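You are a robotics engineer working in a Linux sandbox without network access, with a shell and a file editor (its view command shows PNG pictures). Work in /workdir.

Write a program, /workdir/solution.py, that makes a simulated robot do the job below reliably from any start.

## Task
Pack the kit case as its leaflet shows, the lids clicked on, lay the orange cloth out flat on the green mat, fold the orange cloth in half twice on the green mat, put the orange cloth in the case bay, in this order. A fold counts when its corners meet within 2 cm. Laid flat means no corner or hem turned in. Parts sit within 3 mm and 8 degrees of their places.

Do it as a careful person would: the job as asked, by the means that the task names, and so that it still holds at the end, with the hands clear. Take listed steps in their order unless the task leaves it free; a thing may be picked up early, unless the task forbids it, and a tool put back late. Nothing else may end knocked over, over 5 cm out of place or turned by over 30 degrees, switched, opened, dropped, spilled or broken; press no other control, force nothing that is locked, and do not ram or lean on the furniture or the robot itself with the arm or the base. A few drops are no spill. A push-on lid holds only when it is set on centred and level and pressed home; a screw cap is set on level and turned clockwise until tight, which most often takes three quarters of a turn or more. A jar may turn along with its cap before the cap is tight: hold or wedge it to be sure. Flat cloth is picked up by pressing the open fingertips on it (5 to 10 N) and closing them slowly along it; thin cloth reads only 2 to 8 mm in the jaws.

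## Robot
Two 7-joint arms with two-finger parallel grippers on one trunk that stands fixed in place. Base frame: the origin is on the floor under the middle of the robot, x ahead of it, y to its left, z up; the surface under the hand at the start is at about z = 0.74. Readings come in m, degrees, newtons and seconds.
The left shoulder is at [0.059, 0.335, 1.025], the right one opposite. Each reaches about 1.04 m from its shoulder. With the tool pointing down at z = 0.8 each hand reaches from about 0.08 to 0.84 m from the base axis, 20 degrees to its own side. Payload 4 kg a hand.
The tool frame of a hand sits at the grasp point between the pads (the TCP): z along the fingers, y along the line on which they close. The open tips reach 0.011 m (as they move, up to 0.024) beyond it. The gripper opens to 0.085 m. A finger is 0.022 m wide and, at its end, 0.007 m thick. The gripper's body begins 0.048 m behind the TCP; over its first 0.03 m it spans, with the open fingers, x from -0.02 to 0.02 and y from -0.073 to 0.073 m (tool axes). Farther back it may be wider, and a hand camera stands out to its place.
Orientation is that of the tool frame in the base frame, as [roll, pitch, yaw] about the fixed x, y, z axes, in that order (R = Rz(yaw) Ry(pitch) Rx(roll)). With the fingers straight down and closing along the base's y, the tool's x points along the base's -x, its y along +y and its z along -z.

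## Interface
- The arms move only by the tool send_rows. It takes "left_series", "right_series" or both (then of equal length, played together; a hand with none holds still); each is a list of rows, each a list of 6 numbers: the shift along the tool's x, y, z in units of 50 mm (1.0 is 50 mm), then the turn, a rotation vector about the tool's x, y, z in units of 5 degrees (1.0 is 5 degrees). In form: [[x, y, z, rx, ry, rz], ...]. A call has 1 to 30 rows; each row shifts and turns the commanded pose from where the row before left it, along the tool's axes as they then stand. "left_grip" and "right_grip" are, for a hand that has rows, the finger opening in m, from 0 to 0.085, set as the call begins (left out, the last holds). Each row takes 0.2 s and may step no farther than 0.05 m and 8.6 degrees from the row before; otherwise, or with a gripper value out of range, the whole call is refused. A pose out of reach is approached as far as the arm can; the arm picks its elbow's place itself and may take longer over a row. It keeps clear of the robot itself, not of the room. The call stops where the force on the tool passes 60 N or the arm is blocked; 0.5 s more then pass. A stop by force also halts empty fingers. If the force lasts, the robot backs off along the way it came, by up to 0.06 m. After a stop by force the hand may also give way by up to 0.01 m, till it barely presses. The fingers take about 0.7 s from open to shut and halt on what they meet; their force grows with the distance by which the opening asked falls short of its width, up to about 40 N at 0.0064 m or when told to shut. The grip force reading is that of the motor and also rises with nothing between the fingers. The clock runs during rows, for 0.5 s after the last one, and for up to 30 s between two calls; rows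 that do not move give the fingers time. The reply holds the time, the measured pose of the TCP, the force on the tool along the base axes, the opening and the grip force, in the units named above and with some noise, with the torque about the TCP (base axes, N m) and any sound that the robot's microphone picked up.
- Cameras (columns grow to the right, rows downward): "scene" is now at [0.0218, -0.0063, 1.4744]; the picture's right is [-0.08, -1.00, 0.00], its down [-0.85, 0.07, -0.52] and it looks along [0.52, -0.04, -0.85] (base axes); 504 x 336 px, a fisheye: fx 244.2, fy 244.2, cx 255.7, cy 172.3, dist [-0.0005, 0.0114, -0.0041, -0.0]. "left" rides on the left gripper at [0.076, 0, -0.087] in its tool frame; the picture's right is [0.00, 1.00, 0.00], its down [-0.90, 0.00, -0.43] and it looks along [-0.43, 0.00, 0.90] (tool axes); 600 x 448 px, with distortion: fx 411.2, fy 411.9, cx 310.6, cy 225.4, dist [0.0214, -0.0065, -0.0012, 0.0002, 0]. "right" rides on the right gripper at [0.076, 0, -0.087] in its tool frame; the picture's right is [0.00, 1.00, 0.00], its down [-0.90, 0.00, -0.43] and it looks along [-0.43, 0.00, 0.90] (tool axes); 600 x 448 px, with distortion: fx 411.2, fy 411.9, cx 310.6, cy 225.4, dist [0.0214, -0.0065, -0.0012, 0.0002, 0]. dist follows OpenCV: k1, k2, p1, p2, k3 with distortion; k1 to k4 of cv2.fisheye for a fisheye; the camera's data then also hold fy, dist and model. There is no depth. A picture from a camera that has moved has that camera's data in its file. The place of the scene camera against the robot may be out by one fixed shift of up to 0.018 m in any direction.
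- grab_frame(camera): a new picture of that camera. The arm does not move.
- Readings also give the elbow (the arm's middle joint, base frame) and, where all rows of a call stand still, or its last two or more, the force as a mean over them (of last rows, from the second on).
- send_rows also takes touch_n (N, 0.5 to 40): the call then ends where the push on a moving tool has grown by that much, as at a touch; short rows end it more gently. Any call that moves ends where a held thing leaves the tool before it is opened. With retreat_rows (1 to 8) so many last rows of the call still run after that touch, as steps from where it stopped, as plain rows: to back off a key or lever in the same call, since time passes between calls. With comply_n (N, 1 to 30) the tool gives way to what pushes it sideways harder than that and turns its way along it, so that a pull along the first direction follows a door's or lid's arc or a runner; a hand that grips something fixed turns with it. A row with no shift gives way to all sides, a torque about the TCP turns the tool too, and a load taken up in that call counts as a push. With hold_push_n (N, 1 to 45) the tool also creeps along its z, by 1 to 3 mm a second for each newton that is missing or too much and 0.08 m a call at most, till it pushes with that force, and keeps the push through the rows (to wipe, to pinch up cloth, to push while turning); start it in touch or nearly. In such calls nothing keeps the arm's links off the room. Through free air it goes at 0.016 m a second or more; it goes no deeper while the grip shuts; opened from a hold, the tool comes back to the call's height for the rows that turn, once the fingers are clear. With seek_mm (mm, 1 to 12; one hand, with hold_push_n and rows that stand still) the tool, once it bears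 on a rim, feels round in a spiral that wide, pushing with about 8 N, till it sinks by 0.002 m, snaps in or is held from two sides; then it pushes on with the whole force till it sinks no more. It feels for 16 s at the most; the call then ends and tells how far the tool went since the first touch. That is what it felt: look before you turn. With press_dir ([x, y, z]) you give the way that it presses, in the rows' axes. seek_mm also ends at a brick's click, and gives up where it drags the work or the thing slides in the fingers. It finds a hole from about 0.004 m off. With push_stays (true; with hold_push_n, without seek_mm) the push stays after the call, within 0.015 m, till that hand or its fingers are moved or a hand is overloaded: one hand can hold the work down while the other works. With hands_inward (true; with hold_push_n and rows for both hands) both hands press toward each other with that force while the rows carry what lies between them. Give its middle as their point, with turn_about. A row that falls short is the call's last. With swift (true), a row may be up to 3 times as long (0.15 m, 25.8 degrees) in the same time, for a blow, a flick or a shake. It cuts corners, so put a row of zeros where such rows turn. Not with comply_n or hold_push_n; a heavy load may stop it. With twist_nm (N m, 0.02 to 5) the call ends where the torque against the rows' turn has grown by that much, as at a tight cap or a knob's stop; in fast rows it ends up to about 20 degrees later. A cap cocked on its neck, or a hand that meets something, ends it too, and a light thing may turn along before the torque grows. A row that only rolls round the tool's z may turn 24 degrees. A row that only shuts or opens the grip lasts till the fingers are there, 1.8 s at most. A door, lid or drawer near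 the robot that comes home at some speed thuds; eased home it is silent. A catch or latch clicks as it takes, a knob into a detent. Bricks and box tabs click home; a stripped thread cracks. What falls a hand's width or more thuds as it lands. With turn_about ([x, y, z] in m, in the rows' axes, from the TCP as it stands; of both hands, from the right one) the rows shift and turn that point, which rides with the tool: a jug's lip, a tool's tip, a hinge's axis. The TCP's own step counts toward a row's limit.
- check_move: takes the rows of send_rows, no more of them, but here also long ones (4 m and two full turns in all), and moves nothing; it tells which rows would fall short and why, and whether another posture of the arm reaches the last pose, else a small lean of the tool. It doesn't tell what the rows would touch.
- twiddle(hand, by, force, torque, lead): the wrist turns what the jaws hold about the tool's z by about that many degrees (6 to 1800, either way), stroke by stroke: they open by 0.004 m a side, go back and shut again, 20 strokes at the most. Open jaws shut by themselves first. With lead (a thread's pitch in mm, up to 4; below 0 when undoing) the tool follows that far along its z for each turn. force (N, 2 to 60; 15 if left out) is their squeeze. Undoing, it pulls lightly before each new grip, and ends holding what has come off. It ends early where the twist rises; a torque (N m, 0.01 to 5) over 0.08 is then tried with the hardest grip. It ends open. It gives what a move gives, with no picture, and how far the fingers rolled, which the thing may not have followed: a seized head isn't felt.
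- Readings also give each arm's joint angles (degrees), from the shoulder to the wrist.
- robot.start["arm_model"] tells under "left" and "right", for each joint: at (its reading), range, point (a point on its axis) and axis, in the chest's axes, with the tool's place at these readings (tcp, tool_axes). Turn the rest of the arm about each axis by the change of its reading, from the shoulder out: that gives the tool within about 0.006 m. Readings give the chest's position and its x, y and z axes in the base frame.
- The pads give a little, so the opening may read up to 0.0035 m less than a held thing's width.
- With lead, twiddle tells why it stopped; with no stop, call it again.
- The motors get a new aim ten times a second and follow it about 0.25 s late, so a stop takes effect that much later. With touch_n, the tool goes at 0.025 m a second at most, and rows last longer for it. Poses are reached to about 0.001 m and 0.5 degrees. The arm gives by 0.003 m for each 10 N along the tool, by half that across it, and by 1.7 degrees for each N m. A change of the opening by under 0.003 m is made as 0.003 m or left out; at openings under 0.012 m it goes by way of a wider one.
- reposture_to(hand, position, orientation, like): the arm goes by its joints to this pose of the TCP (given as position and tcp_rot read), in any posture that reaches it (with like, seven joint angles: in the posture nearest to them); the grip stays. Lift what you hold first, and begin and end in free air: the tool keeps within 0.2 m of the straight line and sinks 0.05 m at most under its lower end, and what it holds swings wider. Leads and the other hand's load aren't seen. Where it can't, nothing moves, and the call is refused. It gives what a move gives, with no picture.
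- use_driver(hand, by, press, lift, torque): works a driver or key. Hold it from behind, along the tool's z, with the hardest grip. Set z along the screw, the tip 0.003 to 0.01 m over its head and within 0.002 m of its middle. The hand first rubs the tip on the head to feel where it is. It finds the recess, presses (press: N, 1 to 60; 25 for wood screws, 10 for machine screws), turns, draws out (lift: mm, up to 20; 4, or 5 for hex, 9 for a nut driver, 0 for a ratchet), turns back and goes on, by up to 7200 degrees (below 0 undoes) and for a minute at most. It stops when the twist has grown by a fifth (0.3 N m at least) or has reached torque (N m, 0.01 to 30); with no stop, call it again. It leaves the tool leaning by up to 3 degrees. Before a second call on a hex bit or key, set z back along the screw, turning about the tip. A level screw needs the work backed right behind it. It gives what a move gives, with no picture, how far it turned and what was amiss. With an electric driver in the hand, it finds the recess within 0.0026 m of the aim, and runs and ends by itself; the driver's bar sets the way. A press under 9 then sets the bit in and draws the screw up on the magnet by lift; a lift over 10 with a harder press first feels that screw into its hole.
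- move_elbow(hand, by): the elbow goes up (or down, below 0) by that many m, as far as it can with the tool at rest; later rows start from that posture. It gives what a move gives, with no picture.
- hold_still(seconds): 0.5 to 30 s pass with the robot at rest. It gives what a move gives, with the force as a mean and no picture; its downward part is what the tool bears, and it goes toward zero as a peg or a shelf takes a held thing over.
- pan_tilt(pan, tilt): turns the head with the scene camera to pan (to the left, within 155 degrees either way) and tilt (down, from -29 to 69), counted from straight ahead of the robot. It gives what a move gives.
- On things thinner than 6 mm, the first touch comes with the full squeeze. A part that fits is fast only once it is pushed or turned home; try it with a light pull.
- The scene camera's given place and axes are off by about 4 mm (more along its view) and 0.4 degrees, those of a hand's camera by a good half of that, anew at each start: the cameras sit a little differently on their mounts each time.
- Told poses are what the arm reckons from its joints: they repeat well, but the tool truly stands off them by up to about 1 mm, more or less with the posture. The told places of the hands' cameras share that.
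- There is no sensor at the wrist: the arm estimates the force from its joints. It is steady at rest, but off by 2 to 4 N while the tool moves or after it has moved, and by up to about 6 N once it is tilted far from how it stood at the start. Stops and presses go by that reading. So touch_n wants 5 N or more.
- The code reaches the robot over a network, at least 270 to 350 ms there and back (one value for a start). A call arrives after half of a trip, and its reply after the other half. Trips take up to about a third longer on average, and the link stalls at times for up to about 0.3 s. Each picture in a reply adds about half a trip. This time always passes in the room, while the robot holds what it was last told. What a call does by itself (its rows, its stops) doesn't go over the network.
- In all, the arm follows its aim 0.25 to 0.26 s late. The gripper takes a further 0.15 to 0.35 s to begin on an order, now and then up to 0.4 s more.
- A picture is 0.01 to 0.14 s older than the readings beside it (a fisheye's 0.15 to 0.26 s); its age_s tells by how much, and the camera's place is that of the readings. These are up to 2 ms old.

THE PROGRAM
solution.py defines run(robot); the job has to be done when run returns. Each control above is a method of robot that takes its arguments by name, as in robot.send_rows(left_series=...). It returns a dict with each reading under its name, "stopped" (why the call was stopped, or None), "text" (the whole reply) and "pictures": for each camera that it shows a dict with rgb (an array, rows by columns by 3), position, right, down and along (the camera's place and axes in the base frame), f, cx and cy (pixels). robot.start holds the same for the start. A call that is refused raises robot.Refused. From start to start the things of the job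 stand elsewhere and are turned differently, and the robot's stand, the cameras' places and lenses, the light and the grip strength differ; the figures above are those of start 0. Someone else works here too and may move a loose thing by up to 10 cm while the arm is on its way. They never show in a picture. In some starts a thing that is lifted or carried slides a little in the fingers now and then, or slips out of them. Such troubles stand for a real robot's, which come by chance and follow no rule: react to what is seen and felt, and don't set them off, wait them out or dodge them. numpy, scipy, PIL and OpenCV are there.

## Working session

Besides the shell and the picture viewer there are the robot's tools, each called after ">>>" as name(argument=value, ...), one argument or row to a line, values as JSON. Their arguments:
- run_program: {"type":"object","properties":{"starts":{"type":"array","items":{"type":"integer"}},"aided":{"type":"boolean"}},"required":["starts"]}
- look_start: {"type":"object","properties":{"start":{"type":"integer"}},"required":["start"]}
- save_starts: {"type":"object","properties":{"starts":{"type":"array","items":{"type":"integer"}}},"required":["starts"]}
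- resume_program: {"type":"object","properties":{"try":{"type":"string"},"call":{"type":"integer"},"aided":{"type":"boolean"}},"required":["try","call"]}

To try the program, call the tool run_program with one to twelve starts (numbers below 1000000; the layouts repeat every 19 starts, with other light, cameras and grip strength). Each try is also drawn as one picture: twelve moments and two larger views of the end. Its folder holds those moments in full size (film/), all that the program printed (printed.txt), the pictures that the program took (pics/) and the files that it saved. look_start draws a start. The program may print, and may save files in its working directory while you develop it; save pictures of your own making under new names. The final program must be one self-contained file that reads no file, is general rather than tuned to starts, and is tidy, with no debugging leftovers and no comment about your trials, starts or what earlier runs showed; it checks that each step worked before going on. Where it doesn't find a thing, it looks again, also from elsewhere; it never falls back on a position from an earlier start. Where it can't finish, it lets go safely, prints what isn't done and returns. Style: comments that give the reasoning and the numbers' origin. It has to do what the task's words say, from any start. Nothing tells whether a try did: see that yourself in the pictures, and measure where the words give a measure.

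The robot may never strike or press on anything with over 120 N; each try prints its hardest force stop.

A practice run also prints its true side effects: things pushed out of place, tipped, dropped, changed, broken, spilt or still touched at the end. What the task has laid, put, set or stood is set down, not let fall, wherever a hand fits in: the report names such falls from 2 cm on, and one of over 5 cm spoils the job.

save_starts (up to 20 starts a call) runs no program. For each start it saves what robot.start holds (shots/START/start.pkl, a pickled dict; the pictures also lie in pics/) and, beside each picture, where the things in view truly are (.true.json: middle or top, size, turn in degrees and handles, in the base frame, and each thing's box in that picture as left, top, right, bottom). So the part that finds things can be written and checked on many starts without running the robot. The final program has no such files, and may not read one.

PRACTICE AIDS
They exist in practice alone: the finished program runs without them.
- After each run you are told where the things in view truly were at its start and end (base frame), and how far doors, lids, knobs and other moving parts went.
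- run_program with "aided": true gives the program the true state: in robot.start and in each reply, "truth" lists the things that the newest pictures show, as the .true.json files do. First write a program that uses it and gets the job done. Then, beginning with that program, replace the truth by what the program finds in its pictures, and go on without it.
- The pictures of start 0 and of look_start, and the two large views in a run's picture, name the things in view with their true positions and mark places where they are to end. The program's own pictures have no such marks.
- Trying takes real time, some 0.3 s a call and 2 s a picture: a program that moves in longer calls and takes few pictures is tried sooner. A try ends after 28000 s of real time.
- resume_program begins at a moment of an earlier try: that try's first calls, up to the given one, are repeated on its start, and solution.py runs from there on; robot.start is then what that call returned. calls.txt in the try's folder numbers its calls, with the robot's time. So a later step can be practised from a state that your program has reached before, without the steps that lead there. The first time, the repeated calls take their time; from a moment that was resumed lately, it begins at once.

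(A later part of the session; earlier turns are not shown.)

```bash
cd /workdir; cat src/20_vision.py src/25_things.py src/28_eyes.py
```

```text
# ---------------------------------------------------------------------------------- pictures
# A colour is (hue, half width of its hue band, least saturation), with room for a colour cast.

COLOURS = {'red': (-2, 11, 0.45), 'yellow': (45, 10, 0.55), 'blue': (224, 25, 0.40),
           'green': (148, 35, 0.18), 'cloth': (19, 13, 0.36), 'wood': (24, 16, 0.30),
           'dark': (15, 13, 0.25)}
GRID = 0.05                                 # pitch of the lines printed on the mat
MAT = vec(0.46, 0.41)


def finger_reach(width):
    """How far the fingertips stand beyond the TCP: they swing on 57 mm links."""
    return TIP - 0.057 * (1 - np.cos(np.arcsin((width / 2 - 0.005) / 0.057)))


class View:
    """A picture and its camera.  fix is a shift and a turn of the camera along its own axes."""

    def __init__(self, picture, fix=np.zeros(6)):
        self.rgb = np.ascontiguousarray(picture['rgb'], np.uint8)
        self.told = vec(*picture['position']), np.array(
            [picture[axis] for axis in ('right', 'down', 'along')], float).T
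        self.focal = vec(picture['f'], picture.get('fy', picture['f']))
        self.centre = vec(picture['cx'], picture['cy'])
        self.dist = vec(*picture.get('dist', [0] * 5))
        self.fisheye = picture.get('model') == 'fisheye'
        self.smooth = cv2.GaussianBlur(self.rgb.astype(np.float32) / 255, (0, 0), 0.7)
        self.hue, self.saturation, self.value = cv2.split(
            cv2.cvtColor(self.smooth, cv2.COLOR_RGB2HSV))
        self.clear = np.ones(self.value.shape, np.uint8)
        self.correct(fix)

    def correct(self, fix):
        origin, axes = self.told
        self.origin = origin + axes @ fix[:3]
        self.axes = axes @ Rotation.from_rotvec(fix[3:]).as_matrix()

    def hide_fingers(self, tcp, axes, width):
        """Mark what the hand's own fingers cover: each pad and the links that widen behind it."""
        reach, inner = finger_reach(width), width / 2

        def box(half, across, along):
            return list(itertools.product((-half, half), across, along))

        pad = box(0.012, (inner + 0.0005, inner + 0.009), (reach + 0.001, reach - 0.039))
        knuckle = box(0.014, (inner + 0.006, inner + 0.021), (reach - 0.022, reach - 0.045))
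        links = box(0.021, (0.03, inner + 0.04), (-0.045, -0.055))
        for corners, side in itertools.product((pad, pad[2:4] + pad[6:] + knuckle, knuckle + links), (1, -1)):
            pixels = self.pixels(tcp + vec(*corners) * (1, side, 1) @ axes.T)
            cv2.fillConvexPoly(self.clear, cv2.convexHull(pixels.round().astype(np.int32)), 0)

    def pixels(self, points):
        local = (points - self.origin) @ self.axes
        flat = local[..., :2] / np.maximum(local[..., 2:], 1e-3)
        flat = flat * np.minimum(1, (30 if self.fisheye else 1.6) / (norm(flat)[..., None] + 1e-9))
        x, y = flat[..., 0], flat[..., 1]
        r2 = x * x + y * y + 1e-12
        if self.fisheye:
            angle = np.arctan(np.sqrt(r2))
            bent = angle * np.polyval([*self.dist[3::-1], 1], angle ** 2)
            return flat * (bent / np.sqrt(r2))[..., None] * self.focal + self.centre
        k1, k2, p1, p2, k3 = self.dist
        radial = 1 + r2 * (k1 + r2 * (k2 + r2 * k3))
        return np.stack([x * radial + 2 * p1 * x * y + p2 * (r2 + 2 * x * x),
                         y * radial + 2 * p2 * x * y + p1 * (r2 + 2 * y * y)], -1) \
            * self.focal + self.centre

    def rays(self, pixels):
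        """Directions in the camera's own axes."""
        flat = ((np.asarray(pixels, float) - self.centre) / self.focal).reshape(-1, 1, 2)
        straighten = cv2.fisheye.undistortPoints if self.fisheye else cv2.undistortPoints
        return at_height(straighten(flat, np.eye(3), self.dist).reshape(-1, 2), 1.0)

    def hit(self, rays, z=TABLE):
        """Where rays meet the level z."""
        ways = rays @ self.axes.T
        return self.origin[:2] + ways[:, :2] * ((z - self.origin[2]) / np.minimum(ways[:, 2], -1e-3))[:, None]

    def colour(self, name):
        hue, band, least = COLOURS[name]
        return ((abs(wrap(self.hue - hue)) < band) & (self.saturation > least)
                & (self.value > 0.08) & (self.clear > 0)).astype(np.uint8)

    def gradients(self):
        """The colour gradient's squares and product, summed over the three channels."""
        soft = cv2.GaussianBlur(self.smooth, (0, 0), 0.7)
        gy, gx = np.gradient(soft, axis=(0, 1)) / (soft.max(2, keepdims=True) + 0.15)
        return np.stack([(gx * gx).sum(2), (gx * gy).sum(2), (gy * gy).sum(2)], -1) \
            * self.clear[..., None]

    def edge(self, pixels, normals):
        """How clear an edge runs across each normal, 0 to 1; grain alone gives about 0.2."""
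        nx, ny = normals.T
        weights = np.stack([nx * nx, 2 * nx * ny, ny * ny], -1).astype(np.float32)
        square = (self.sample(self.gradients, pixels) * weights).sum(-1)
        slope = np.sqrt(np.maximum(square, 0))
        return slope / (slope + 0.025)

    def sees(self, points):
        return self.sample(self.clear, self.pixels(points).reshape(1, -1, 2))[0] > 0.9

    @staticmethod
    def sample(image, pixels):
        """The image at those pixels (an array of rows by columns by 2); zero outside it."""
        return cv2.remap(image.astype(np.float32), pixels.astype(np.float32), None, cv2.INTER_LINEAR)


class Plan:
    """A raster over the bench: rows run along x, columns along y."""

    def __init__(self, low, high, step):
        self.low, self.step = vec(*low), step
        self.xy = np.stack(np.meshgrid(*(np.arange(a, b, step) for a, b in zip(low, high)),
                                       indexing='ij'), -1)

    def of(self, view, image, z=TABLE):
        return view.sample(image, view.pixels(at_height(self.xy, z)))

    def place(self, points):
        """From OpenCV's (column, row) to the base frame."""
        return self.low + self.step * np.asarray(points, float)[..., ::-1]

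    def cell(self, xy):
        return ((np.asarray(xy) - self.low) / self.step)[..., ::-1]

    def disc(self, radius):
        size = 2 * int(round(radius / self.step)) + 1
        return cv2.getStructuringElement(cv2.MORPH_ELLIPSE, (size, size))

    def best(self, score):
        index = np.unravel_index(np.argmax(score), score.shape)
        return self.xy[index], score[index]


def grid_rays(view):
    """Rays through the middles of the mat's pale lines, found as ridges of brightness."""
    mat = cv2.morphologyEx(view.colour('green'), cv2.MORPH_CLOSE, np.ones((5, 5)))
    mat = cv2.erode(mat, np.ones((11, 11)), borderValue=0) > 0
    level = cv2.GaussianBlur(np.log(view.smooth.mean(2) + 0.02), (0, 0), 1.2)
    gy, gx = np.gradient(level)
    (gxy, gxx), gyy = np.gradient(gx), np.gradient(gy, axis=0)
    bend = (gxx + gyy) / 2 - np.hypot((gxx - gyy) / 2, gxy) - 1e-9
    across = 0.5 * np.arctan2(2 * gxy, gxx - gyy) + np.pi / 2
    offset = -(gx * np.cos(across) + gy * np.sin(across)) / bend
    if not mat.any():
        return np.zeros((0, 3))
    rows, columns = np.nonzero(mat & (abs(offset) < 0.6) & (bend < 0.4 * np.percentile(bend[mat], 2)))
    shift = offset[rows, columns, None] * heading(np.degrees(across[rows, columns])).T
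    pixels = np.stack([columns, rows], 1) + shift
    return view.rays(pixels[::max(len(pixels) // 700, 1)])


def calibrate(views):
    """How a hand's camera really sits on its mount.

    The grid lies still while the hand turns, so there is one shift and turn of the camera that
    makes all views agree on it.  The prior is the stated 2 to 3 mm and quarter of a degree.
    """
    rays = [grid_rays(view) for view in views]
    points = np.concatenate([view.hit(r) for view, r in zip(views, rays)])
    if len(points) < 300:
        raise Trouble("the mat's grid is not in view")
    middle = points.mean(0)

    def beat(angle):
        return np.exp(2j * np.pi * turned(points - middle, -angle) / GRID).mean(0)

    angle = max(np.arange(-45, 45, 0.5), key=lambda a: abs(beat(a)).sum())
    guess = np.r_[np.zeros(6), np.angle(beat(angle)) * GRID / 2 / np.pi, np.radians(angle)]

    def misfit(x):
        for view in views:
            view.correct(x[:6])
        seen = np.concatenate([view.hit(r) for view, r in zip(views, rays)])
        off = wrap(turned(seen - middle, -np.degrees(x[8])) - x[6:8], GRID)
        nearest = np.where(abs(off[:, 0]) < abs(off[:, 1]), off[:, 0], off[:, 1])
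        return np.r_[nearest, x[:3] * 0.3, x[3:6] * 0.2]

    room = np.repeat([0.012, 0.02, 0.02], 3)
    bounds = guess - room, guess + room
    for loss, scale in (('soft_l1', 0.001), ('cauchy', 0.0004)):
        guess = least_squares(misfit, guess, bounds=bounds, loss=loss, f_scale=scale, x_scale=0.001).x
    if np.median(abs(misfit(guess))) > 0.001:
        raise Trouble("the views of the mat's grid do not agree")
    return guess[:6]


def strokes(corners, closed=True):
    """A line through the corners as pieces of about 4 mm, each given by its two ends."""
    corners = np.asarray(corners, float)
    pieces = []
    for a, b in list(zip(corners, np.roll(corners, -1, 0)))[:None if closed else -1]:
        stops = np.linspace(a, b, max(round(norm(b - a) / 0.004), 1) + 1)
        pieces += zip(stops, stops[1:])
    return np.array(pieces)


def fit_edges(sights, moved, spans, steps):
    """Move a model till its edges lie on those in the pictures.

    sights pairs each view with the model's strokes in it; moved(points, values) places them.
    All values within the spans are tried, so that no single edge can catch the fit, and then
    twice more on finer steps.  Gives the values and the mean clearness of the edges.
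    """
    best, steps = np.zeros(len(spans)), vec(*steps)
    counts = np.ceil(spans / steps)
    sights = [(view, lines[view.sees(lines.mean(1))]) for view, lines in sights]
    sights = [(view, lines) for view, lines in sights if len(lines)]
    if not sights:
        return best, 0.0
    for _ in range(3):
        trials = np.array(list(itertools.product(*(np.arange(-n, n + 1) for n in counts))))
        total = 0
        for view, lines in sights:
            ends = view.pixels(moved(lines, best))
            middle, run = ends.mean(1), ends[:, 1] - ends[:, 0]
            normals = run[:, ::-1] * (1, -1) / (norm(run)[:, None] + 1e-9)
            rates = [view.pixels(moved(lines, best + step)).mean(1) - middle for step in np.diag(steps)]
            total = total + view.edge(middle + np.tensordot(trials, rates, 1), normals).sum(1)
        best = best + trials[np.argmax(total)] * steps
        steps, counts = steps / 3, [3] * len(steps)
    return best, total.max() / sum(len(lines) for _, lines in sights)


def rectangle(size):
    return np.array([(-1, -1), (1, -1), (1, 1), (-1, 1)]) * size / 2


def find_rectangle(views, colour, size, z, plan, yaws=(0,)):
    """Where a colour fills a rectangle and not the 3 cm round it: middle, yaw and a score to 1."""
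    seen = sum(plan.of(view, view.clear, z) for view in views)
    votes = sum(plan.of(view, view.colour(colour), z) for view in views) - seen / 2
    share = votes / np.maximum(seen, 1)
    reach = int((norm(size) / 2 + 0.045) / plan.step)
    around = np.stack(np.mgrid[-reach:reach + 1, -reach:reach + 1], -1) * plan.step
    found = []
    for yaw in yaws:
        out = (abs(turned(around, -yaw)) - size / 2).max(-1)
        inside, band = out < 0, (out >= 0) & (out < 0.03)
        score = cv2.filter2D(share, -1, inside / inside.sum() - band / band.sum(),
                             borderType=cv2.BORDER_CONSTANT)
        xy, value = plan.best(score)
        found.append((xy, yaw, value))
    return max(found, key=lambda entry: entry[2])


# ---------------------------------------------------------------------------------- the kit's things
# The case, in its own frame: a tray with 6 mm walls and, along its front, a block with the wells.

CASE = vec(0.236, 0.240)
CASE_FLOOR = TABLE + 0.006
BLOCK_TOP = TABLE + 0.022
WALL_TOP = TABLE + 0.030
BLOCK_BACK = -0.060
WELLS = [vec(-0.089, 0.084), vec(-0.089, 0.024), vec(-0.089, -0.036)]
HOLE = vec(-0.089, -0.090)
BAY_MIDDLE = vec(0.026, 0)
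LEAFLET_ORDER = ('red', 'yellow', 'blue')   # the pots from left to right

# The parts are turned shapes.  hulls: convex lengths from the top down, as (radius, height).
# rings: edges on the top.  grip: the fingertips' height over the foot.  seat: the foot's height
# once packed.  mouth: the height of the opening that it goes into.
Shape = namedtuple('Shape', 'radius height hulls rings grip seat mouth')
SHAPES = {
    'pot': Shape(0.022, 0.042, [[(0.022, 0), (0.022, 0.042)]], [0.0219, 0.0191],
                 0.021, CASE_FLOOR, BLOCK_TOP),
    'lid': Shape(0.022, 0.016, [[(0.0219, 0.007), (0.0219, 0.015), (0.0213, 0.016)]], [0.0213],
                 0.0065, CASE_FLOOR + 0.036, CASE_FLOOR + 0.042),
    'pusher': Shape(0.012, 0.056, [[(0.009, 0.030), (0.012, 0.040), (0.012, 0.050), (0.009, 0.056)],
                                   [(0.0088, 0), (0.0088, 0.030)]], [0.009],
                    0.032, CASE_FLOOR, BLOCK_TOP)}


class Case:
    def __init__(self, xy, yaw):
        self.xy, self.yaw = xy, yaw

    def at(self, local):
        return self.xy + turned(local, self.yaw)

    def local(self, xy):
        return turned(xy - self.xy, -self.yaw)

    def distance(self, xy):
        return norm(np.maximum(abs(self.local(xy)) - CASE / 2, 0))

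    def covers(self, view):
        """The case's part of a picture, with a margin; its wood is much like the cloth in colour."""
        box = np.concatenate([at_height(strokes(self.at(rectangle(CASE + 0.012)))[:, 0], z)
                              for z in (TABLE, WALL_TOP)])
        hull = cv2.convexHull(view.pixels(box).round().astype(np.int32))
        return cv2.fillConvexPoly(0 * view.clear, hull, 1) > 0

    def edges(self):
        """The block's top, both edges of each well's chamfer and both of the walls' top."""
        x, y = CASE / 2
        loops = [at_height([(-x, -y), (BLOCK_BACK, -y), (BLOCK_BACK, y), (-x, y)], BLOCK_TOP),
                 at_height([(BLOCK_BACK, -y), (x, -y), (x, y), (BLOCK_BACK, y),
                            (BLOCK_BACK, y - 0.006), (x - 0.006, y - 0.006),
                            (x - 0.006, 0.006 - y), (BLOCK_BACK, 0.006 - y)], WALL_TOP)]
        for middle, radius in [*((well, 0.0226) for well in WELLS), (HOLE, 0.0094)]:
            loops += [at_height(middle + circle(radius + wider), BLOCK_TOP - 0.0015 + wider)
                      for wider in (0, 0.0015)]
        lines = np.concatenate([strokes(loop) for loop in loops])
        return at_height(self.at(lines[..., :2]), lines[..., 2])

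    def refitted(self, views, span, step):
        """The case as these views show it, and how clearly.  It turns about its middle well."""
        pivot, lines = self.at(WELLS[1]), self.edges()

        def moved(points, values):
            return at_height(pivot + values[:2] + turned(points[..., :2] - pivot, values[2]), points[..., 2])

        sights = []
        for view in views:
            covered = cv2.dilate(sum(view.colour(name) for name in LEAFLET_ORDER), np.ones((7, 7)))
            sights.append((view, lines[view.sample(covered, view.pixels(lines.mean(1))[None])[0] < 0.5]))
        degrees = np.degrees(1 / 0.15)          # per metre of shift at the case's far end
        values, clearness = fit_edges(sights, moved, [span, span, span * degrees],
                                      [step, step, step * degrees])
        return Case(moved(at_height(self.xy, 0), values)[:2], self.yaw + values[2]), clearness

    def colour_order(self, view):
        """The colour tags on the front, under the wells; they repeat the leaflet's picture."""
        patch = np.stack(np.meshgrid(np.linspace(-0.012, 0.012, 9), np.linspace(0.006, 0.016, 5)), -1)
        shares = {}
        for index, well in enumerate(WELLS):
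            front = np.stack([0 * patch[..., 0] - CASE[0] / 2, well[1] + patch[..., 0]], -1)
            pixels = view.pixels(at_height(self.at(front), TABLE + patch[..., 1]))
            for name in LEAFLET_ORDER:
                shares[index, name] = view.sample(view.colour(name), pixels).mean()
        order = max(itertools.permutations(LEAFLET_ORDER),
                    key=lambda order: sum(shares[entry] for entry in enumerate(order)))
        return order if min(shares[entry] for entry in enumerate(order)) > 0.3 else LEAFLET_ORDER


def part_edges(view, shape, foot, axes=np.eye(3)):
    """The edges that a part shows to a view: the rings on its top and its outline."""
    def ring(radius, height):
        return foot + at_height(circle(radius), height) @ axes.T

    lines = [strokes(ring(radius, shape.height)) for radius in shape.rings]
    nearer = []
    for hull in shape.hulls:
        points = np.concatenate([ring(*entry) for entry in hull])
        pixels = view.pixels(points).astype(np.float32)
        order = cv2.convexHull(pixels, returnPoints=False)[:, 0]
        outline = strokes(points[order])
        lines.append(outline[[all(cv2.pointPolygonTest(cover, tuple(pixel), False) < 0 for cover in nearer)
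                              for pixel in view.pixels(outline.mean(1))]])
        nearer.append(pixels[order])
    return np.concatenate(lines)


def likeness(view, part, xy, z):
    """0 to 1: is the top of the part's colour, set off from what is round it, and open or shut?

    A lid's face is even to within a tenth; inside a pot's rim the light falls off by a fifth
    or more.
    """
    colour, kind = part
    shape = SHAPES[kind]

    def ring(image, radius, depth=0.0):
        points = at_height(xy + circle(radius), z + shape.height - depth)
        return view.sample(image, view.pixels(points[shown])[None])[0]

    shown = view.sees(at_height(xy + circle(shape.radius), z + shape.height))
    if not shown.any():
        return 0.0
    filled = ring(view.colour(colour), shape.radius - 0.003, 0.002).mean()
    spilt = ring(view.colour(colour), shape.radius + 0.004, 0.006).mean()
    score = min(filled / 0.8, 1) * min((1 - spilt) / 0.4, 1)
    if kind == 'pusher':
        return score if z == TABLE else 1.0     # in the case it is brown on brown
    face = np.array([ring(view.value, radius) for radius in (0.005, 0.011, 0.0172)]) + 0.001
    dark, bright = np.percentile(face, [10, 90])
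    under_rim = np.median(face[2] / (ring(view.value, 0.0208) + 0.001))
    shut = (np.clip((dark / bright - 0.82) / 0.08, 0, 1) + np.clip((under_rim - 0.9) / 0.07, 0, 1)) / 2
    return score * (0.4 + 0.6 * (shut if kind == 'lid' else 1 - shut))


def fit_standing(views, kind, xy, z, span):
    """Where near xy a part stands on the level z, and how clear its edges are."""
    for reach in (span, 0.002):
        sights = [(view, part_edges(view, SHAPES[kind], at_height(xy, z))) for view in views]
        shift, clearness = fit_edges(sights, lambda points, shift: points + at_height(shift, 0),
                                     [reach, reach], [0.001, 0.001])
        xy = xy + shift
    return xy, clearness


def fit_part(views, part, xy, z=TABLE, span=0.012):
    """The same from the views that show its top, with a score of about 0.8 if it is that part."""
    shape = SHAPES[part[1]]
    top = at_height(xy + circle(shape.radius, 12), z + shape.height)
    views = [view for view in views if view.sees(top).mean() > 0.8]
    if not views:
        return xy, 0.0
    xy, clearness = fit_standing(views, part[1], xy, z, span)
    return xy, clearness * np.mean([likeness(view, part, xy, z) for view in views])


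def fit_held(view, kind, fingertips, axes):
    """How a part sits in the jaws: its foot's shift in the tool's axes, and its tilt.

    The jaws centre it along y, so it can only slide along x and z and turn about y.
    """
    shape = SHAPES[kind]
    upright = axes @ FINGERS_DOWN
    foot = fingertips - upright[:, 2] * shape.grip
    middle = foot + upright[:, 2] * (shape.grip + shape.height) / 2

    def moved(points, values):
        turn = Rotation.from_rotvec(axes[:, 1] * values[3], degrees=True).as_matrix()
        return middle + (points - middle) @ turn.T + axes @ values[:3]

    values, clearness = fit_edges([(view, part_edges(view, shape, foot, upright))], moved,
                                  [0.007, 0.001, 0.008, 9], [0.0008, 0.001, 0.001, 3])
    return (moved(foot, values) - foot) @ axes, values[3], clearness


def find_part(views, part, plan, allowed):
    """The places where a part may be, best first, each with its score."""
    colour, kind = part
    shape = SHAPES[kind]
    z = TABLE + shape.height - 0.004
    disc = plan.disc(shape.radius - 0.003).astype(np.float32)
    band = plan.disc(shape.radius + 0.014).astype(np.float32)
    patch, seen = 0, 0
    for view in views:
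        mask = plan.of(view, view.colour(colour), z)
        inner, whole = (cv2.filter2D(mask, -1, kernel) for kernel in (disc, band))
        patch = patch + inner / disc.sum() - (whole - inner) / (band.sum() - disc.sum())
        seen = seen + plan.of(view, view.clear, z)
    patch = np.where(allowed(plan.xy), patch / np.maximum(seen, 1), 0)
    found = []
    for _ in range(4):
        xy, value = plan.best(patch)
        if value < 0.2:
            break
        found.append(fit_part(views, part, xy))
        patch[norm(plan.xy - xy) < 0.03] = 0
    return sorted(found, key=lambda entry: -entry[1])


# ---------------------------------------------------------------------------------- looking

class Eyes:
    """Takes the pictures, with each hand's camera corrected once it has been calibrated."""

    def __init__(self, arms):
        self.arms = arms
        self.fix = {camera: np.zeros(6) for camera in (*HANDS, 'scene')}
        self.mounts = {hand: [] for hand in HANDS}

    def reading_offset(self, hand):
        """The pose readings stand up to 1 mm off the frame in which the camera's place is told.

        That offset is fixed in the room while the mount turns with the hand, so pictures at
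        several yaws tell them apart.
        """
        model = [np.hstack([np.eye(3), axes]) for _, axes in self.mounts[hand]] + [0.5 * np.eye(3, 6)]
        told = [place for place, _ in self.mounts[hand]] + [np.zeros(3)]
        return np.linalg.lstsq(np.concatenate(model), np.concatenate(told), rcond=None)[0][:3]

    def look(self, camera):
        picture = dict(self.arms.call('grab_frame', camera=camera)['pictures'][camera])
        if camera not in HANDS:
            return View(picture)
        tcp, axes = self.arms.frame(camera)
        self.mounts[camera].append((picture['position'] - tcp, axes))
        picture['position'] = picture['position'] - self.reading_offset(camera)
        view = View(picture, self.fix[camera])
        view.hide_fingers(tcp, axes, self.arms.width(camera))
        return view

    def look_from(self, hand, p, grip=None):
        self.arms.go(hand, reachable(hand, p), grip, settle=1)
        return self.look(hand)

    @staticmethod
    def above(hand, xy):
        """The camera 45 cm over xy; the hand leans by the camera's own 25 degrees to look straight down."""
        return reachable(hand, pose(xy - vec(0.022, 0), 1.06, 180 * SIDE[hand], (25, 0)))

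    def overhead(self, hand, xy, grip=None):
        self.arms.rise([hand], 0.88)
        return self.look_from(hand, self.above(hand, xy), grip)

    def find_work(self):
        """The mat and the case, roughly, from the head's camera.  Both hands must be at rest."""
        bench = Plan((0.1, -0.9), (1.1, 0.9), 0.005)
        for pan, tilt in ((0, 55), (30, 50), (-30, 50)):
            self.arms.call('pan_tilt', pan=pan, tilt=tilt)
            view = self.look('scene')
            mat, _, mat_score = find_rectangle([view], 'green', MAT, TABLE, bench)
            case, yaw, case_score = find_rectangle([view], 'wood', CASE, TABLE + 0.015, bench,
                                                   range(-40, 41, 5))
            if min(mat_score, case_score) > 0.4:
                return mat, Case(case, yaw), view
        raise Trouble('the mat and the case are nowhere to be seen')

    def calibrate(self, hand, mat):
        """One view of the mat from high up and three low ones with the hand turned.

        Gives the mat's middle as the first of them shows it.
        """
        side = SIDE[hand]
        views = [self.overhead(hand, mat, WIDE)]
        for z, yaw in ((0.93, 180), (0.87, 90), (0.87, 260)):
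            views.append(self.look_from(hand, pose(mat + vec(-0.14, 0.08 * side), z, yaw * side)))
        try:
            self.fix[hand] = calibrate(views)
        except Trouble as trouble:
            print(f'The {hand} camera stays as told: {trouble}.')
        views[0].correct(self.fix[hand])
        self.arms.park([hand])
        return find_rectangle(views[:1], 'green', MAT, TABLE, Plan(mat - 0.36, mat + 0.36, 0.0025))[0]
```

```bash
cd /workdir; cat src/30_kit.py src/35_outline.py
```

```text
# ---------------------------------------------------------------------------------- packing the kit

PACKER = 'left'                             # the case stands on this hand's side
PUSHER = ('dark', 'pusher')
CARRY_Z = 0.85                              # a held part's foot then clears the packed ones
HOVER_Z = 0.84
FOUND = 0.55                                # a part in view scores about 0.8, anything else under 0.5


def name_of(part):
    return ' '.join(part)


class Kit:
    """Pots into their wells, lids onto their pots, then the pusher, as the leaflet numbers them."""

    def __init__(self, arms, eyes, case, order):
        self.arms, self.eyes, self.case = arms, eyes, case
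        self.homes = {(colour, kind): well for kind in ('pot', 'lid') for colour, well in zip(order, WELLS)}
        self.homes[PUSHER] = HOLE
        self.packed = set()
        self.places = {}
        self.cloth = np.zeros((0, 2))

    def loose(self):
        return [part for part in self.homes if part not in self.packed]

    def find_case(self):
        """From straight above where it last was: first by its colour, then by its edges."""
        for shift in ((-0.05, 0), (-0.10, -0.10), (-0.10, 0.10)):
            view = self.eyes.overhead(PACKER, self.case.xy + shift)
            case, clearness = self.case.refitted([view], 0.008, 0.0013)
            if clearness < 0.65:
                plan = Plan(self.case.xy - 0.35, self.case.xy + 0.35, 0.003)
                xy, yaw, _ = find_rectangle([view], 'wood', CASE, BLOCK_TOP, plan, range(-45, 46, 3))
                case, clearness = Case(xy, yaw).refitted([view], 0.012, 0.0015)
            if clearness >= 0.65:
                self.case = case
                return view
        raise Trouble('the case is not to be seen')

    def survey(self):
        """Find the case and the loose parts; they lie before the case and on the mat."""
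        views = [self.find_case()]
        views += [self.eyes.overhead(PACKER, self.case.xy + vec(-0.18, y), WIDE) for y in (0.09, -0.11, -0.31)]
        plan = Plan(self.case.xy - vec(0.45, 0.62), self.case.xy + vec(0.2, 0.32), 0.002)
        self.places = {}
        self.spot(views, plan)
        cloth = sum(plan.of(view, view.colour('cloth'), TABLE + 0.01) for view in views) \
            > 0.7 * sum(plan.of(view, view.clear, TABLE + 0.01) for view in views) + 0.1
        cloth = cv2.morphologyEx(cloth.astype(np.uint8), cv2.MORPH_OPEN, plan.disc(0.014)) > 0
        self.cloth = plan.xy[cloth & (self.case.distance(plan.xy) > 0.01)][::7]

    def spot(self, views, plan):
        """Note where these views show loose parts; gives those that they show."""
        seen = {}
        for part in self.loose():
            found = find_part(views, part, plan, lambda xy: self.case.distance(xy) > 0.005)
            if found and found[0][1] > FOUND:
                seen[part] = found[0][0]
        self.places.update(seen)
        return seen

    def grasp_yaw(self, part, opening):
        """The yaw that leaves the open fingers and their links most room."""
        xy = self.places[part]

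        def room(yaw):
            along = np.array([side * (opening / 2 + out) for side in (1, -1) for out in (0.004, 0.02)])
            fingers = xy + along[:, None] * heading(yaw + 90)
            gaps = [0.03, self.case.distance(fingers).min()]
            gaps += [norm(fingers - place).min() - SHAPES[other[1]].radius
                     for other, place in self.places.items() if other != part]
            if len(self.cloth):
                gaps.append(norm(fingers[:, None] - self.cloth).min() + 0.005)
            return min(gaps) - 1e-5 * abs(yaw - 90)

        return max(range(70, 250, 10), key=room)

    def close_look(self, part, opening):
        """Hover over the part and find it again: it may have been moved meanwhile."""
        for _ in range(3):
            if part not in self.places:
                self.survey()
                continue
            self.arms.rise([PACKER], HOVER_Z)
            xy = self.places[part]
            view = self.eyes.look_from(PACKER, pose(xy, HOVER_Z, self.grasp_yaw(part, opening)), opening)
            if part not in self.spot([view], Plan(xy - 0.13, xy + 0.13, 0.002)):
                del self.places[part]
            elif norm(self.places[part] - xy) < 0.01:
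                return
        raise Trouble(f'the {name_of(part)} is not to be found')

    def take(self, part):
        """Grip the standing part.  Gives its foot in the tool's axes, and the in-hand fit of that."""
        arms, shape = self.arms, SHAPES[part[1]]
        opening = 2 * shape.radius + 0.018
        self.close_look(part, opening)
        grip = pose(self.places[part], TABLE + shape.grip, self.grasp_yaw(part, opening))
        arms.go(PACKER, shifted(grip, z=shape.height - shape.grip + 0.025), speed=0.1)
        if arms.go(PACKER, grip, speed=0.025, settle=1, touch_n=7)['stopped']:
            raise Trouble(f'the fingers met something on their way to the {name_of(part)}')
        # 9 mm under the width gives the full squeeze, so that the part does not swing in the pads.
        arms.hold({PACKER: 2 * shape.radius - 0.009}, 2)
        view = self.eyes.look(PACKER)
        xy, clearness = fit_standing([view], part[1], arms.pose(PACKER)[:2], TABLE, 0.005)
        if not self.holds(part) or clearness < 0.6:
            raise Trouble(f'the {name_of(part)} is not in the jaws')
        del self.places[part]
        fingertips, axes = arms.pose(PACKER)[:3], arms.frame(PACKER)[1]
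        return (at_height(xy, TABLE) - fingertips) @ axes, fit_held(view, part[1], fingertips, axes)

    def holds(self, part):
        return abs(self.arms.width(PACKER) + 0.001 - 2 * SHAPES[part[1]].radius) < 0.004

    def aim(self, part, grasp):
        """Look past the held part at its place.  Gives that place, the part's foot and its tilt."""
        arms, (foot, (first_shift, first_tilt, _)) = self.arms, grasp
        for _ in range(3):
            yaw = 90 + self.case.yaw
            arms.rise([PACKER], CARRY_Z)
            view = self.eyes.look_from(PACKER, pose(self.case.at(self.homes[part]) + 0.03 * heading(yaw), CARRY_Z, yaw))
            if not self.holds(part):
                raise Trouble(f'the {name_of(part)} has slipped out')
            case, clearness = self.case.refitted([view], 0.005, 0.0007)
            if clearness > 0.6:
                break
            self.find_case()
        else:
            raise Trouble('the case is not where it was seen')
        self.case = case
        place = case.at(self.homes[part])
        if part[1] == 'lid':
            place, score = fit_part([view], (part[0], 'pot'), place, CASE_FLOOR, 0.003)
            if score < 0.4:
                raise Trouble(f'the {part[0]} pot does not stand open in its well')
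        shift, tilt, _ = fit_held(view, part[1], arms.pose(PACKER)[:3], arms.frame(PACKER)[1])
        slide, tilt = shift - first_shift, tilt - first_tilt
        say('HELD', part, (foot * 1000).round(1), (slide * 1000).round(1), round(tilt, 1), round(clearness, 2))
        # The fit scatters by half a millimetre and a degree; smaller changes are none.
        if norm(slide) < 0.0012 and abs(tilt) < 2.5:
            return place, foot, 0.0
        return place, foot + slide * (1, 0, 1), tilt if abs(tilt) > 2.5 else 0.0

    def insert(self, part, place, foot, tilt):
        """Twist the part in like a cork.

        The wells leave 0.6 mm all round, less than the arm's error, and their chamfers are too
        rough to guide a straight push.  While the part turns, friction acts round it and no
        longer against its sliding to the middle.
        """
        arms, shape = self.arms, SHAPES[part[1]]

        def with_foot_at(z, twist):
            yaw = 90 + self.case.yaw + twist
            p = pose(place, z, yaw, tilt * heading(yaw))
            p[:3] -= tool_frame(p)[1] @ foot
            return p

        arms.go(PACKER, with_foot_at(shape.mouth + 0.018, -25), settle=1)
        arms.go(PACKER, with_foot_at(shape.mouth + 0.002, -25), speed=0.05, settle=1)
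        twists = [*np.linspace(-25, 25, 8), *np.linspace(25, -25, 9)[1:], -19, -13, -7, 0]
        slow_end = max(shape.mouth - 0.006, shape.seat + 0.002)
        heights = [*np.linspace(shape.mouth + 0.0015, slow_end, 16), *np.linspace(slow_end, shape.seat - 0.002, 5)[1:]]
        heard = arms.play({PACKER: list(map(with_foot_at, heights, twists))}, touch_n=12)['text']

        def depth_left():
            return (arms.pose(PACKER)[:3] + arms.frame(PACKER)[1] @ foot)[2] - shape.seat

        if part[1] == 'lid' and depth_left() < 0.0045:
            heard += arms.play({PACKER: [arms.pose(PACKER)] * 7}, hold_push_n=25)['text']
        say('INSERT', part, round(depth_left() * 1000, 1), 'snap' in heard)
        return depth_left() < 0.003, 'snap' in heard

    def let_go(self, part):
        self.arms.hold({PACKER: 2 * SHAPES[part[1]].radius + 0.012}, 2)
        self.arms.rise([PACKER], CARRY_Z)

    def seated(self, part):
        """Does the part stand upright at its place?  Tilted by 8 degrees its top is 5 mm off."""
        yaw, home = 90 + self.case.yaw, self.case.at(self.homes[part])
        view = self.eyes.look_from(PACKER, pose(home + 0.02 * heading(yaw), CARRY_Z + 0.01, yaw), WIDE)
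        case, clearness = self.case.refitted([view], 0.005, 0.0007)
        if clearness > 0.6:
            self.case = case
        home = self.case.at(self.homes[part])
        xy, score = fit_part([view], part, home, SHAPES[part[1]].seat, 0.006)
        say('SEATED', part, ((xy - home) * 1000).round(1), round(score, 2), round(clearness, 2))
        return score > FOUND and norm(xy - home) < (0.005 if part == PUSHER else 0.003)

    def press_lid(self, part):
        """Shut fingertips on the lid's middle, with the 30 N that the firmest push fit takes."""
        arms = self.arms
        top = pose(self.case.at(self.homes[part]), SHAPES['lid'].seat + SHAPES['lid'].height, 90 + self.case.yaw)
        arms.go(PACKER, shifted(top, z=0.025), 0.01, settle=2)
        heard = arms.go(PACKER, shifted(top, z=-0.004), speed=0.025, touch_n=6)['text']
        heard += arms.play({PACKER: [arms.pose(PACKER)] * 8}, hold_push_n=30)['text']
        height = arms.pose(PACKER)[2] - top[2]
        arms.rise([PACKER], CARRY_Z)
        say('PRESS', part, round(height * 1000, 1), 'snap' in heard)
        return 'snap' in heard or height < 0.002

    def put(self, part):
        grasp = self.take(part)
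        for _ in range(3):
            home, clicked = self.insert(part, *self.aim(part, grasp))
            if home:
                break
        else:
            raise Trouble(f'the {name_of(part)} does not go in')
        self.let_go(part)
        if part[1] == 'lid' and not clicked and not self.press_lid(part):
            raise Trouble(f'the {name_of(part)} did not click')
        if not self.seated(part):
            raise Trouble(f'the {name_of(part)} does not sit right')
        self.packed.add(part)

    def pack(self):
        self.survey()
        for part in self.loose():
            for _ in range(3):
                try:
                    self.put(part)
                    break
                except Trouble as trouble:
                    say('TROUBLE', trouble)
                    self.eyes.look(PACKER)
                    self.arms.hold({PACKER: 0.06}, 2)
                    self.arms.rise([PACKER], CARRY_Z)
                    self.places = {}


# ---------------------------------------------------------------------------------- the cloth's outline

CLOTH = vec(0.351, 0.253)

# inward: the bearing of the corner's bisector.  index: its place along the outline.
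Corner = namedtuple('Corner', 'xy inward score index')
# yaw: that of the long side.  flaw: how far the outline and the rectangle are apart at the worst.
Sheet = namedtuple('Sheet', 'xy yaw size flaw')


class Outline:
    """The cloth from above, as a closed line with a point every millimetre."""

    def __init__(self, views, masks, plan, z=TABLE):
        # Each spot is taken from the camera most nearly above it: folds stand up from the bench.
        seen = np.array([plan.of(view, view.clear, z) > 0.99 for view in views])
        nearest = np.argmin([norm(plan.xy - view.origin[:2]) for view in views] + 9.0 * ~seen, 0)
        share = np.choose(nearest, [plan.of(view, mask, z) for view, mask in zip(views, masks)])
        self.shade = np.choose(nearest, [plan.of(view, np.log(view.value + 0.02), z) for view in views])
        mask = cv2.morphologyEx((share > 0.5).astype(np.uint8), cv2.MORPH_CLOSE, plan.disc(0.002))
        contours = cv2.findContours(mask, cv2.RETR_EXTERNAL, cv2.CHAIN_APPROX_NONE)[0]
        contour = max(contours, key=cv2.contourArea, default=None)
        self.area = 0 if contour is None else cv2.contourArea(contour) * plan.step ** 2
        if self.area < 0.025 ** 2:
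            raise Trouble('the cloth is not in view')
        self.plan, self.mask = plan, cv2.drawContours(0 * mask, [contour], 0, 1, -1)
        line = gaussian_filter1d(plan.place(contour[:, 0]), 0.001 / plan.step, axis=0, mode='wrap')
        run = np.cumsum(norm(line - np.roll(line, 1, 0)))
        self.points = np.stack([np.interp(np.arange(0, run[-1], 0.001), run, values, period=run[-1])
                                for values in line.T], 1)
        well_seen = cv2.erode(seen.any(0).astype(np.uint8), plan.disc(0.003), borderValue=0)
        self.cut_off = self.at(well_seen, self.points) < 0.5

    def at(self, image, points):
        return View.sample(image, self.plan.cell(points).reshape(1, -1, 2)).reshape(points.shape[:-1])

    def stretch(self, first, last):
        count = len(self.points)
        return self.points[(first + np.arange((last - first) % count + 1)) % count]

    def corners(self):
        """Points where two straight hems meet, best first.

        A fold also makes a point in the outline, but mostly a blunt one with curved sides, shaded
        where it stands up.  The cloth's own corners are square, sharp and evenly lit.
        """
        before, after = (np.roll(self.points, shift, 0) - self.points for shift in (14, -14))
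        pointed = (before * after).sum(1) / (norm(before) * norm(after) + 1e-9)
        pointed[self.at(self.mask, self.points + (before + after) / 4) < 0.5] = -1
        peaks = (pointed == maximum_filter1d(pointed, 21, mode='wrap')) & (pointed > -0.75)
        found = []
        for index in np.flatnonzero(peaks & ~maximum_filter1d(self.cut_off, 21, mode='wrap')):
            tip, middles, ways, wobble = self.points[index], [], [], 0
            for hem in (self.stretch(index - 22, index - 4), self.stretch(index + 4, index + 22)):
                _, spread, axes = np.linalg.svd(hem - hem.mean(0))
                middles.append(hem.mean(0))
                ways.append(axes[0] * np.sign(axes[0] @ (hem.mean(0) - tip)))
                wobble += spread[1] / np.sqrt(len(hem)) / 2
            angle, inward = abs(wrap(bearing(ways[0]) - bearing(ways[1]))), bearing(ways[0] + ways[1])
            runs = np.linalg.lstsq(np.stack([ways[0], -ways[1]], 1), middles[1] - middles[0], rcond=None)[0]
            meeting = middles[0] + runs[0] * ways[0]
            blunt = norm(self.stretch(index - 6, index + 6) - meeting).min()
            fan = heading(inward + np.linspace(-0.33, 0.33, 7) * angle).T
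            uneven = self.at(self.shade, tip + np.linspace(0.006, 0.028, 8)[:, None, None] * fan).std()
            misses = vec((angle - 88) / 22, wobble / 0.0005, max(blunt - 0.0015, 0) / 0.002, uneven / 0.06)
            found.append(Corner(meeting if blunt < 0.004 else tip, inward, 4 / (4 + misses @ misses), index))
        return sorted(found, key=lambda corner: -corner.score)

    def straight(self, a, b):
        """Does the outline run nearly straight from one corner to the other?"""
        run = min(len(self.stretch(a.index, b.index)), len(self.stretch(b.index, a.index))) * 0.001
        return norm(a.xy - b.xy) > 0.93 * run

    def sheet(self):
        """The rectangle that most of the outline follows."""
        def outside(values):
            return (abs(turned(self.points - values[:2], -values[2])) - values[3:] / 2).max(1)

        middle, size, yaw = cv2.minAreaRect(self.points.astype(np.float32))
        values = least_squares(outside, [*middle, yaw, *size], loss='soft_l1', f_scale=0.001,
                               x_scale=[1, 1, 400, 1, 1]).x
        xy, yaw, size = values[:2], values[2], values[3:]
        gaps = norm(xy + turned(rectangle(size), yaw)[:, None] - self.points).min(1)
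        flaw = max(abs(outside(values)).max(), gaps.max())
        if size[1] > size[0]:
            yaw, size = yaw + 90, size[::-1]
        return Sheet(xy, wrap(yaw, 180), size, flaw)
```

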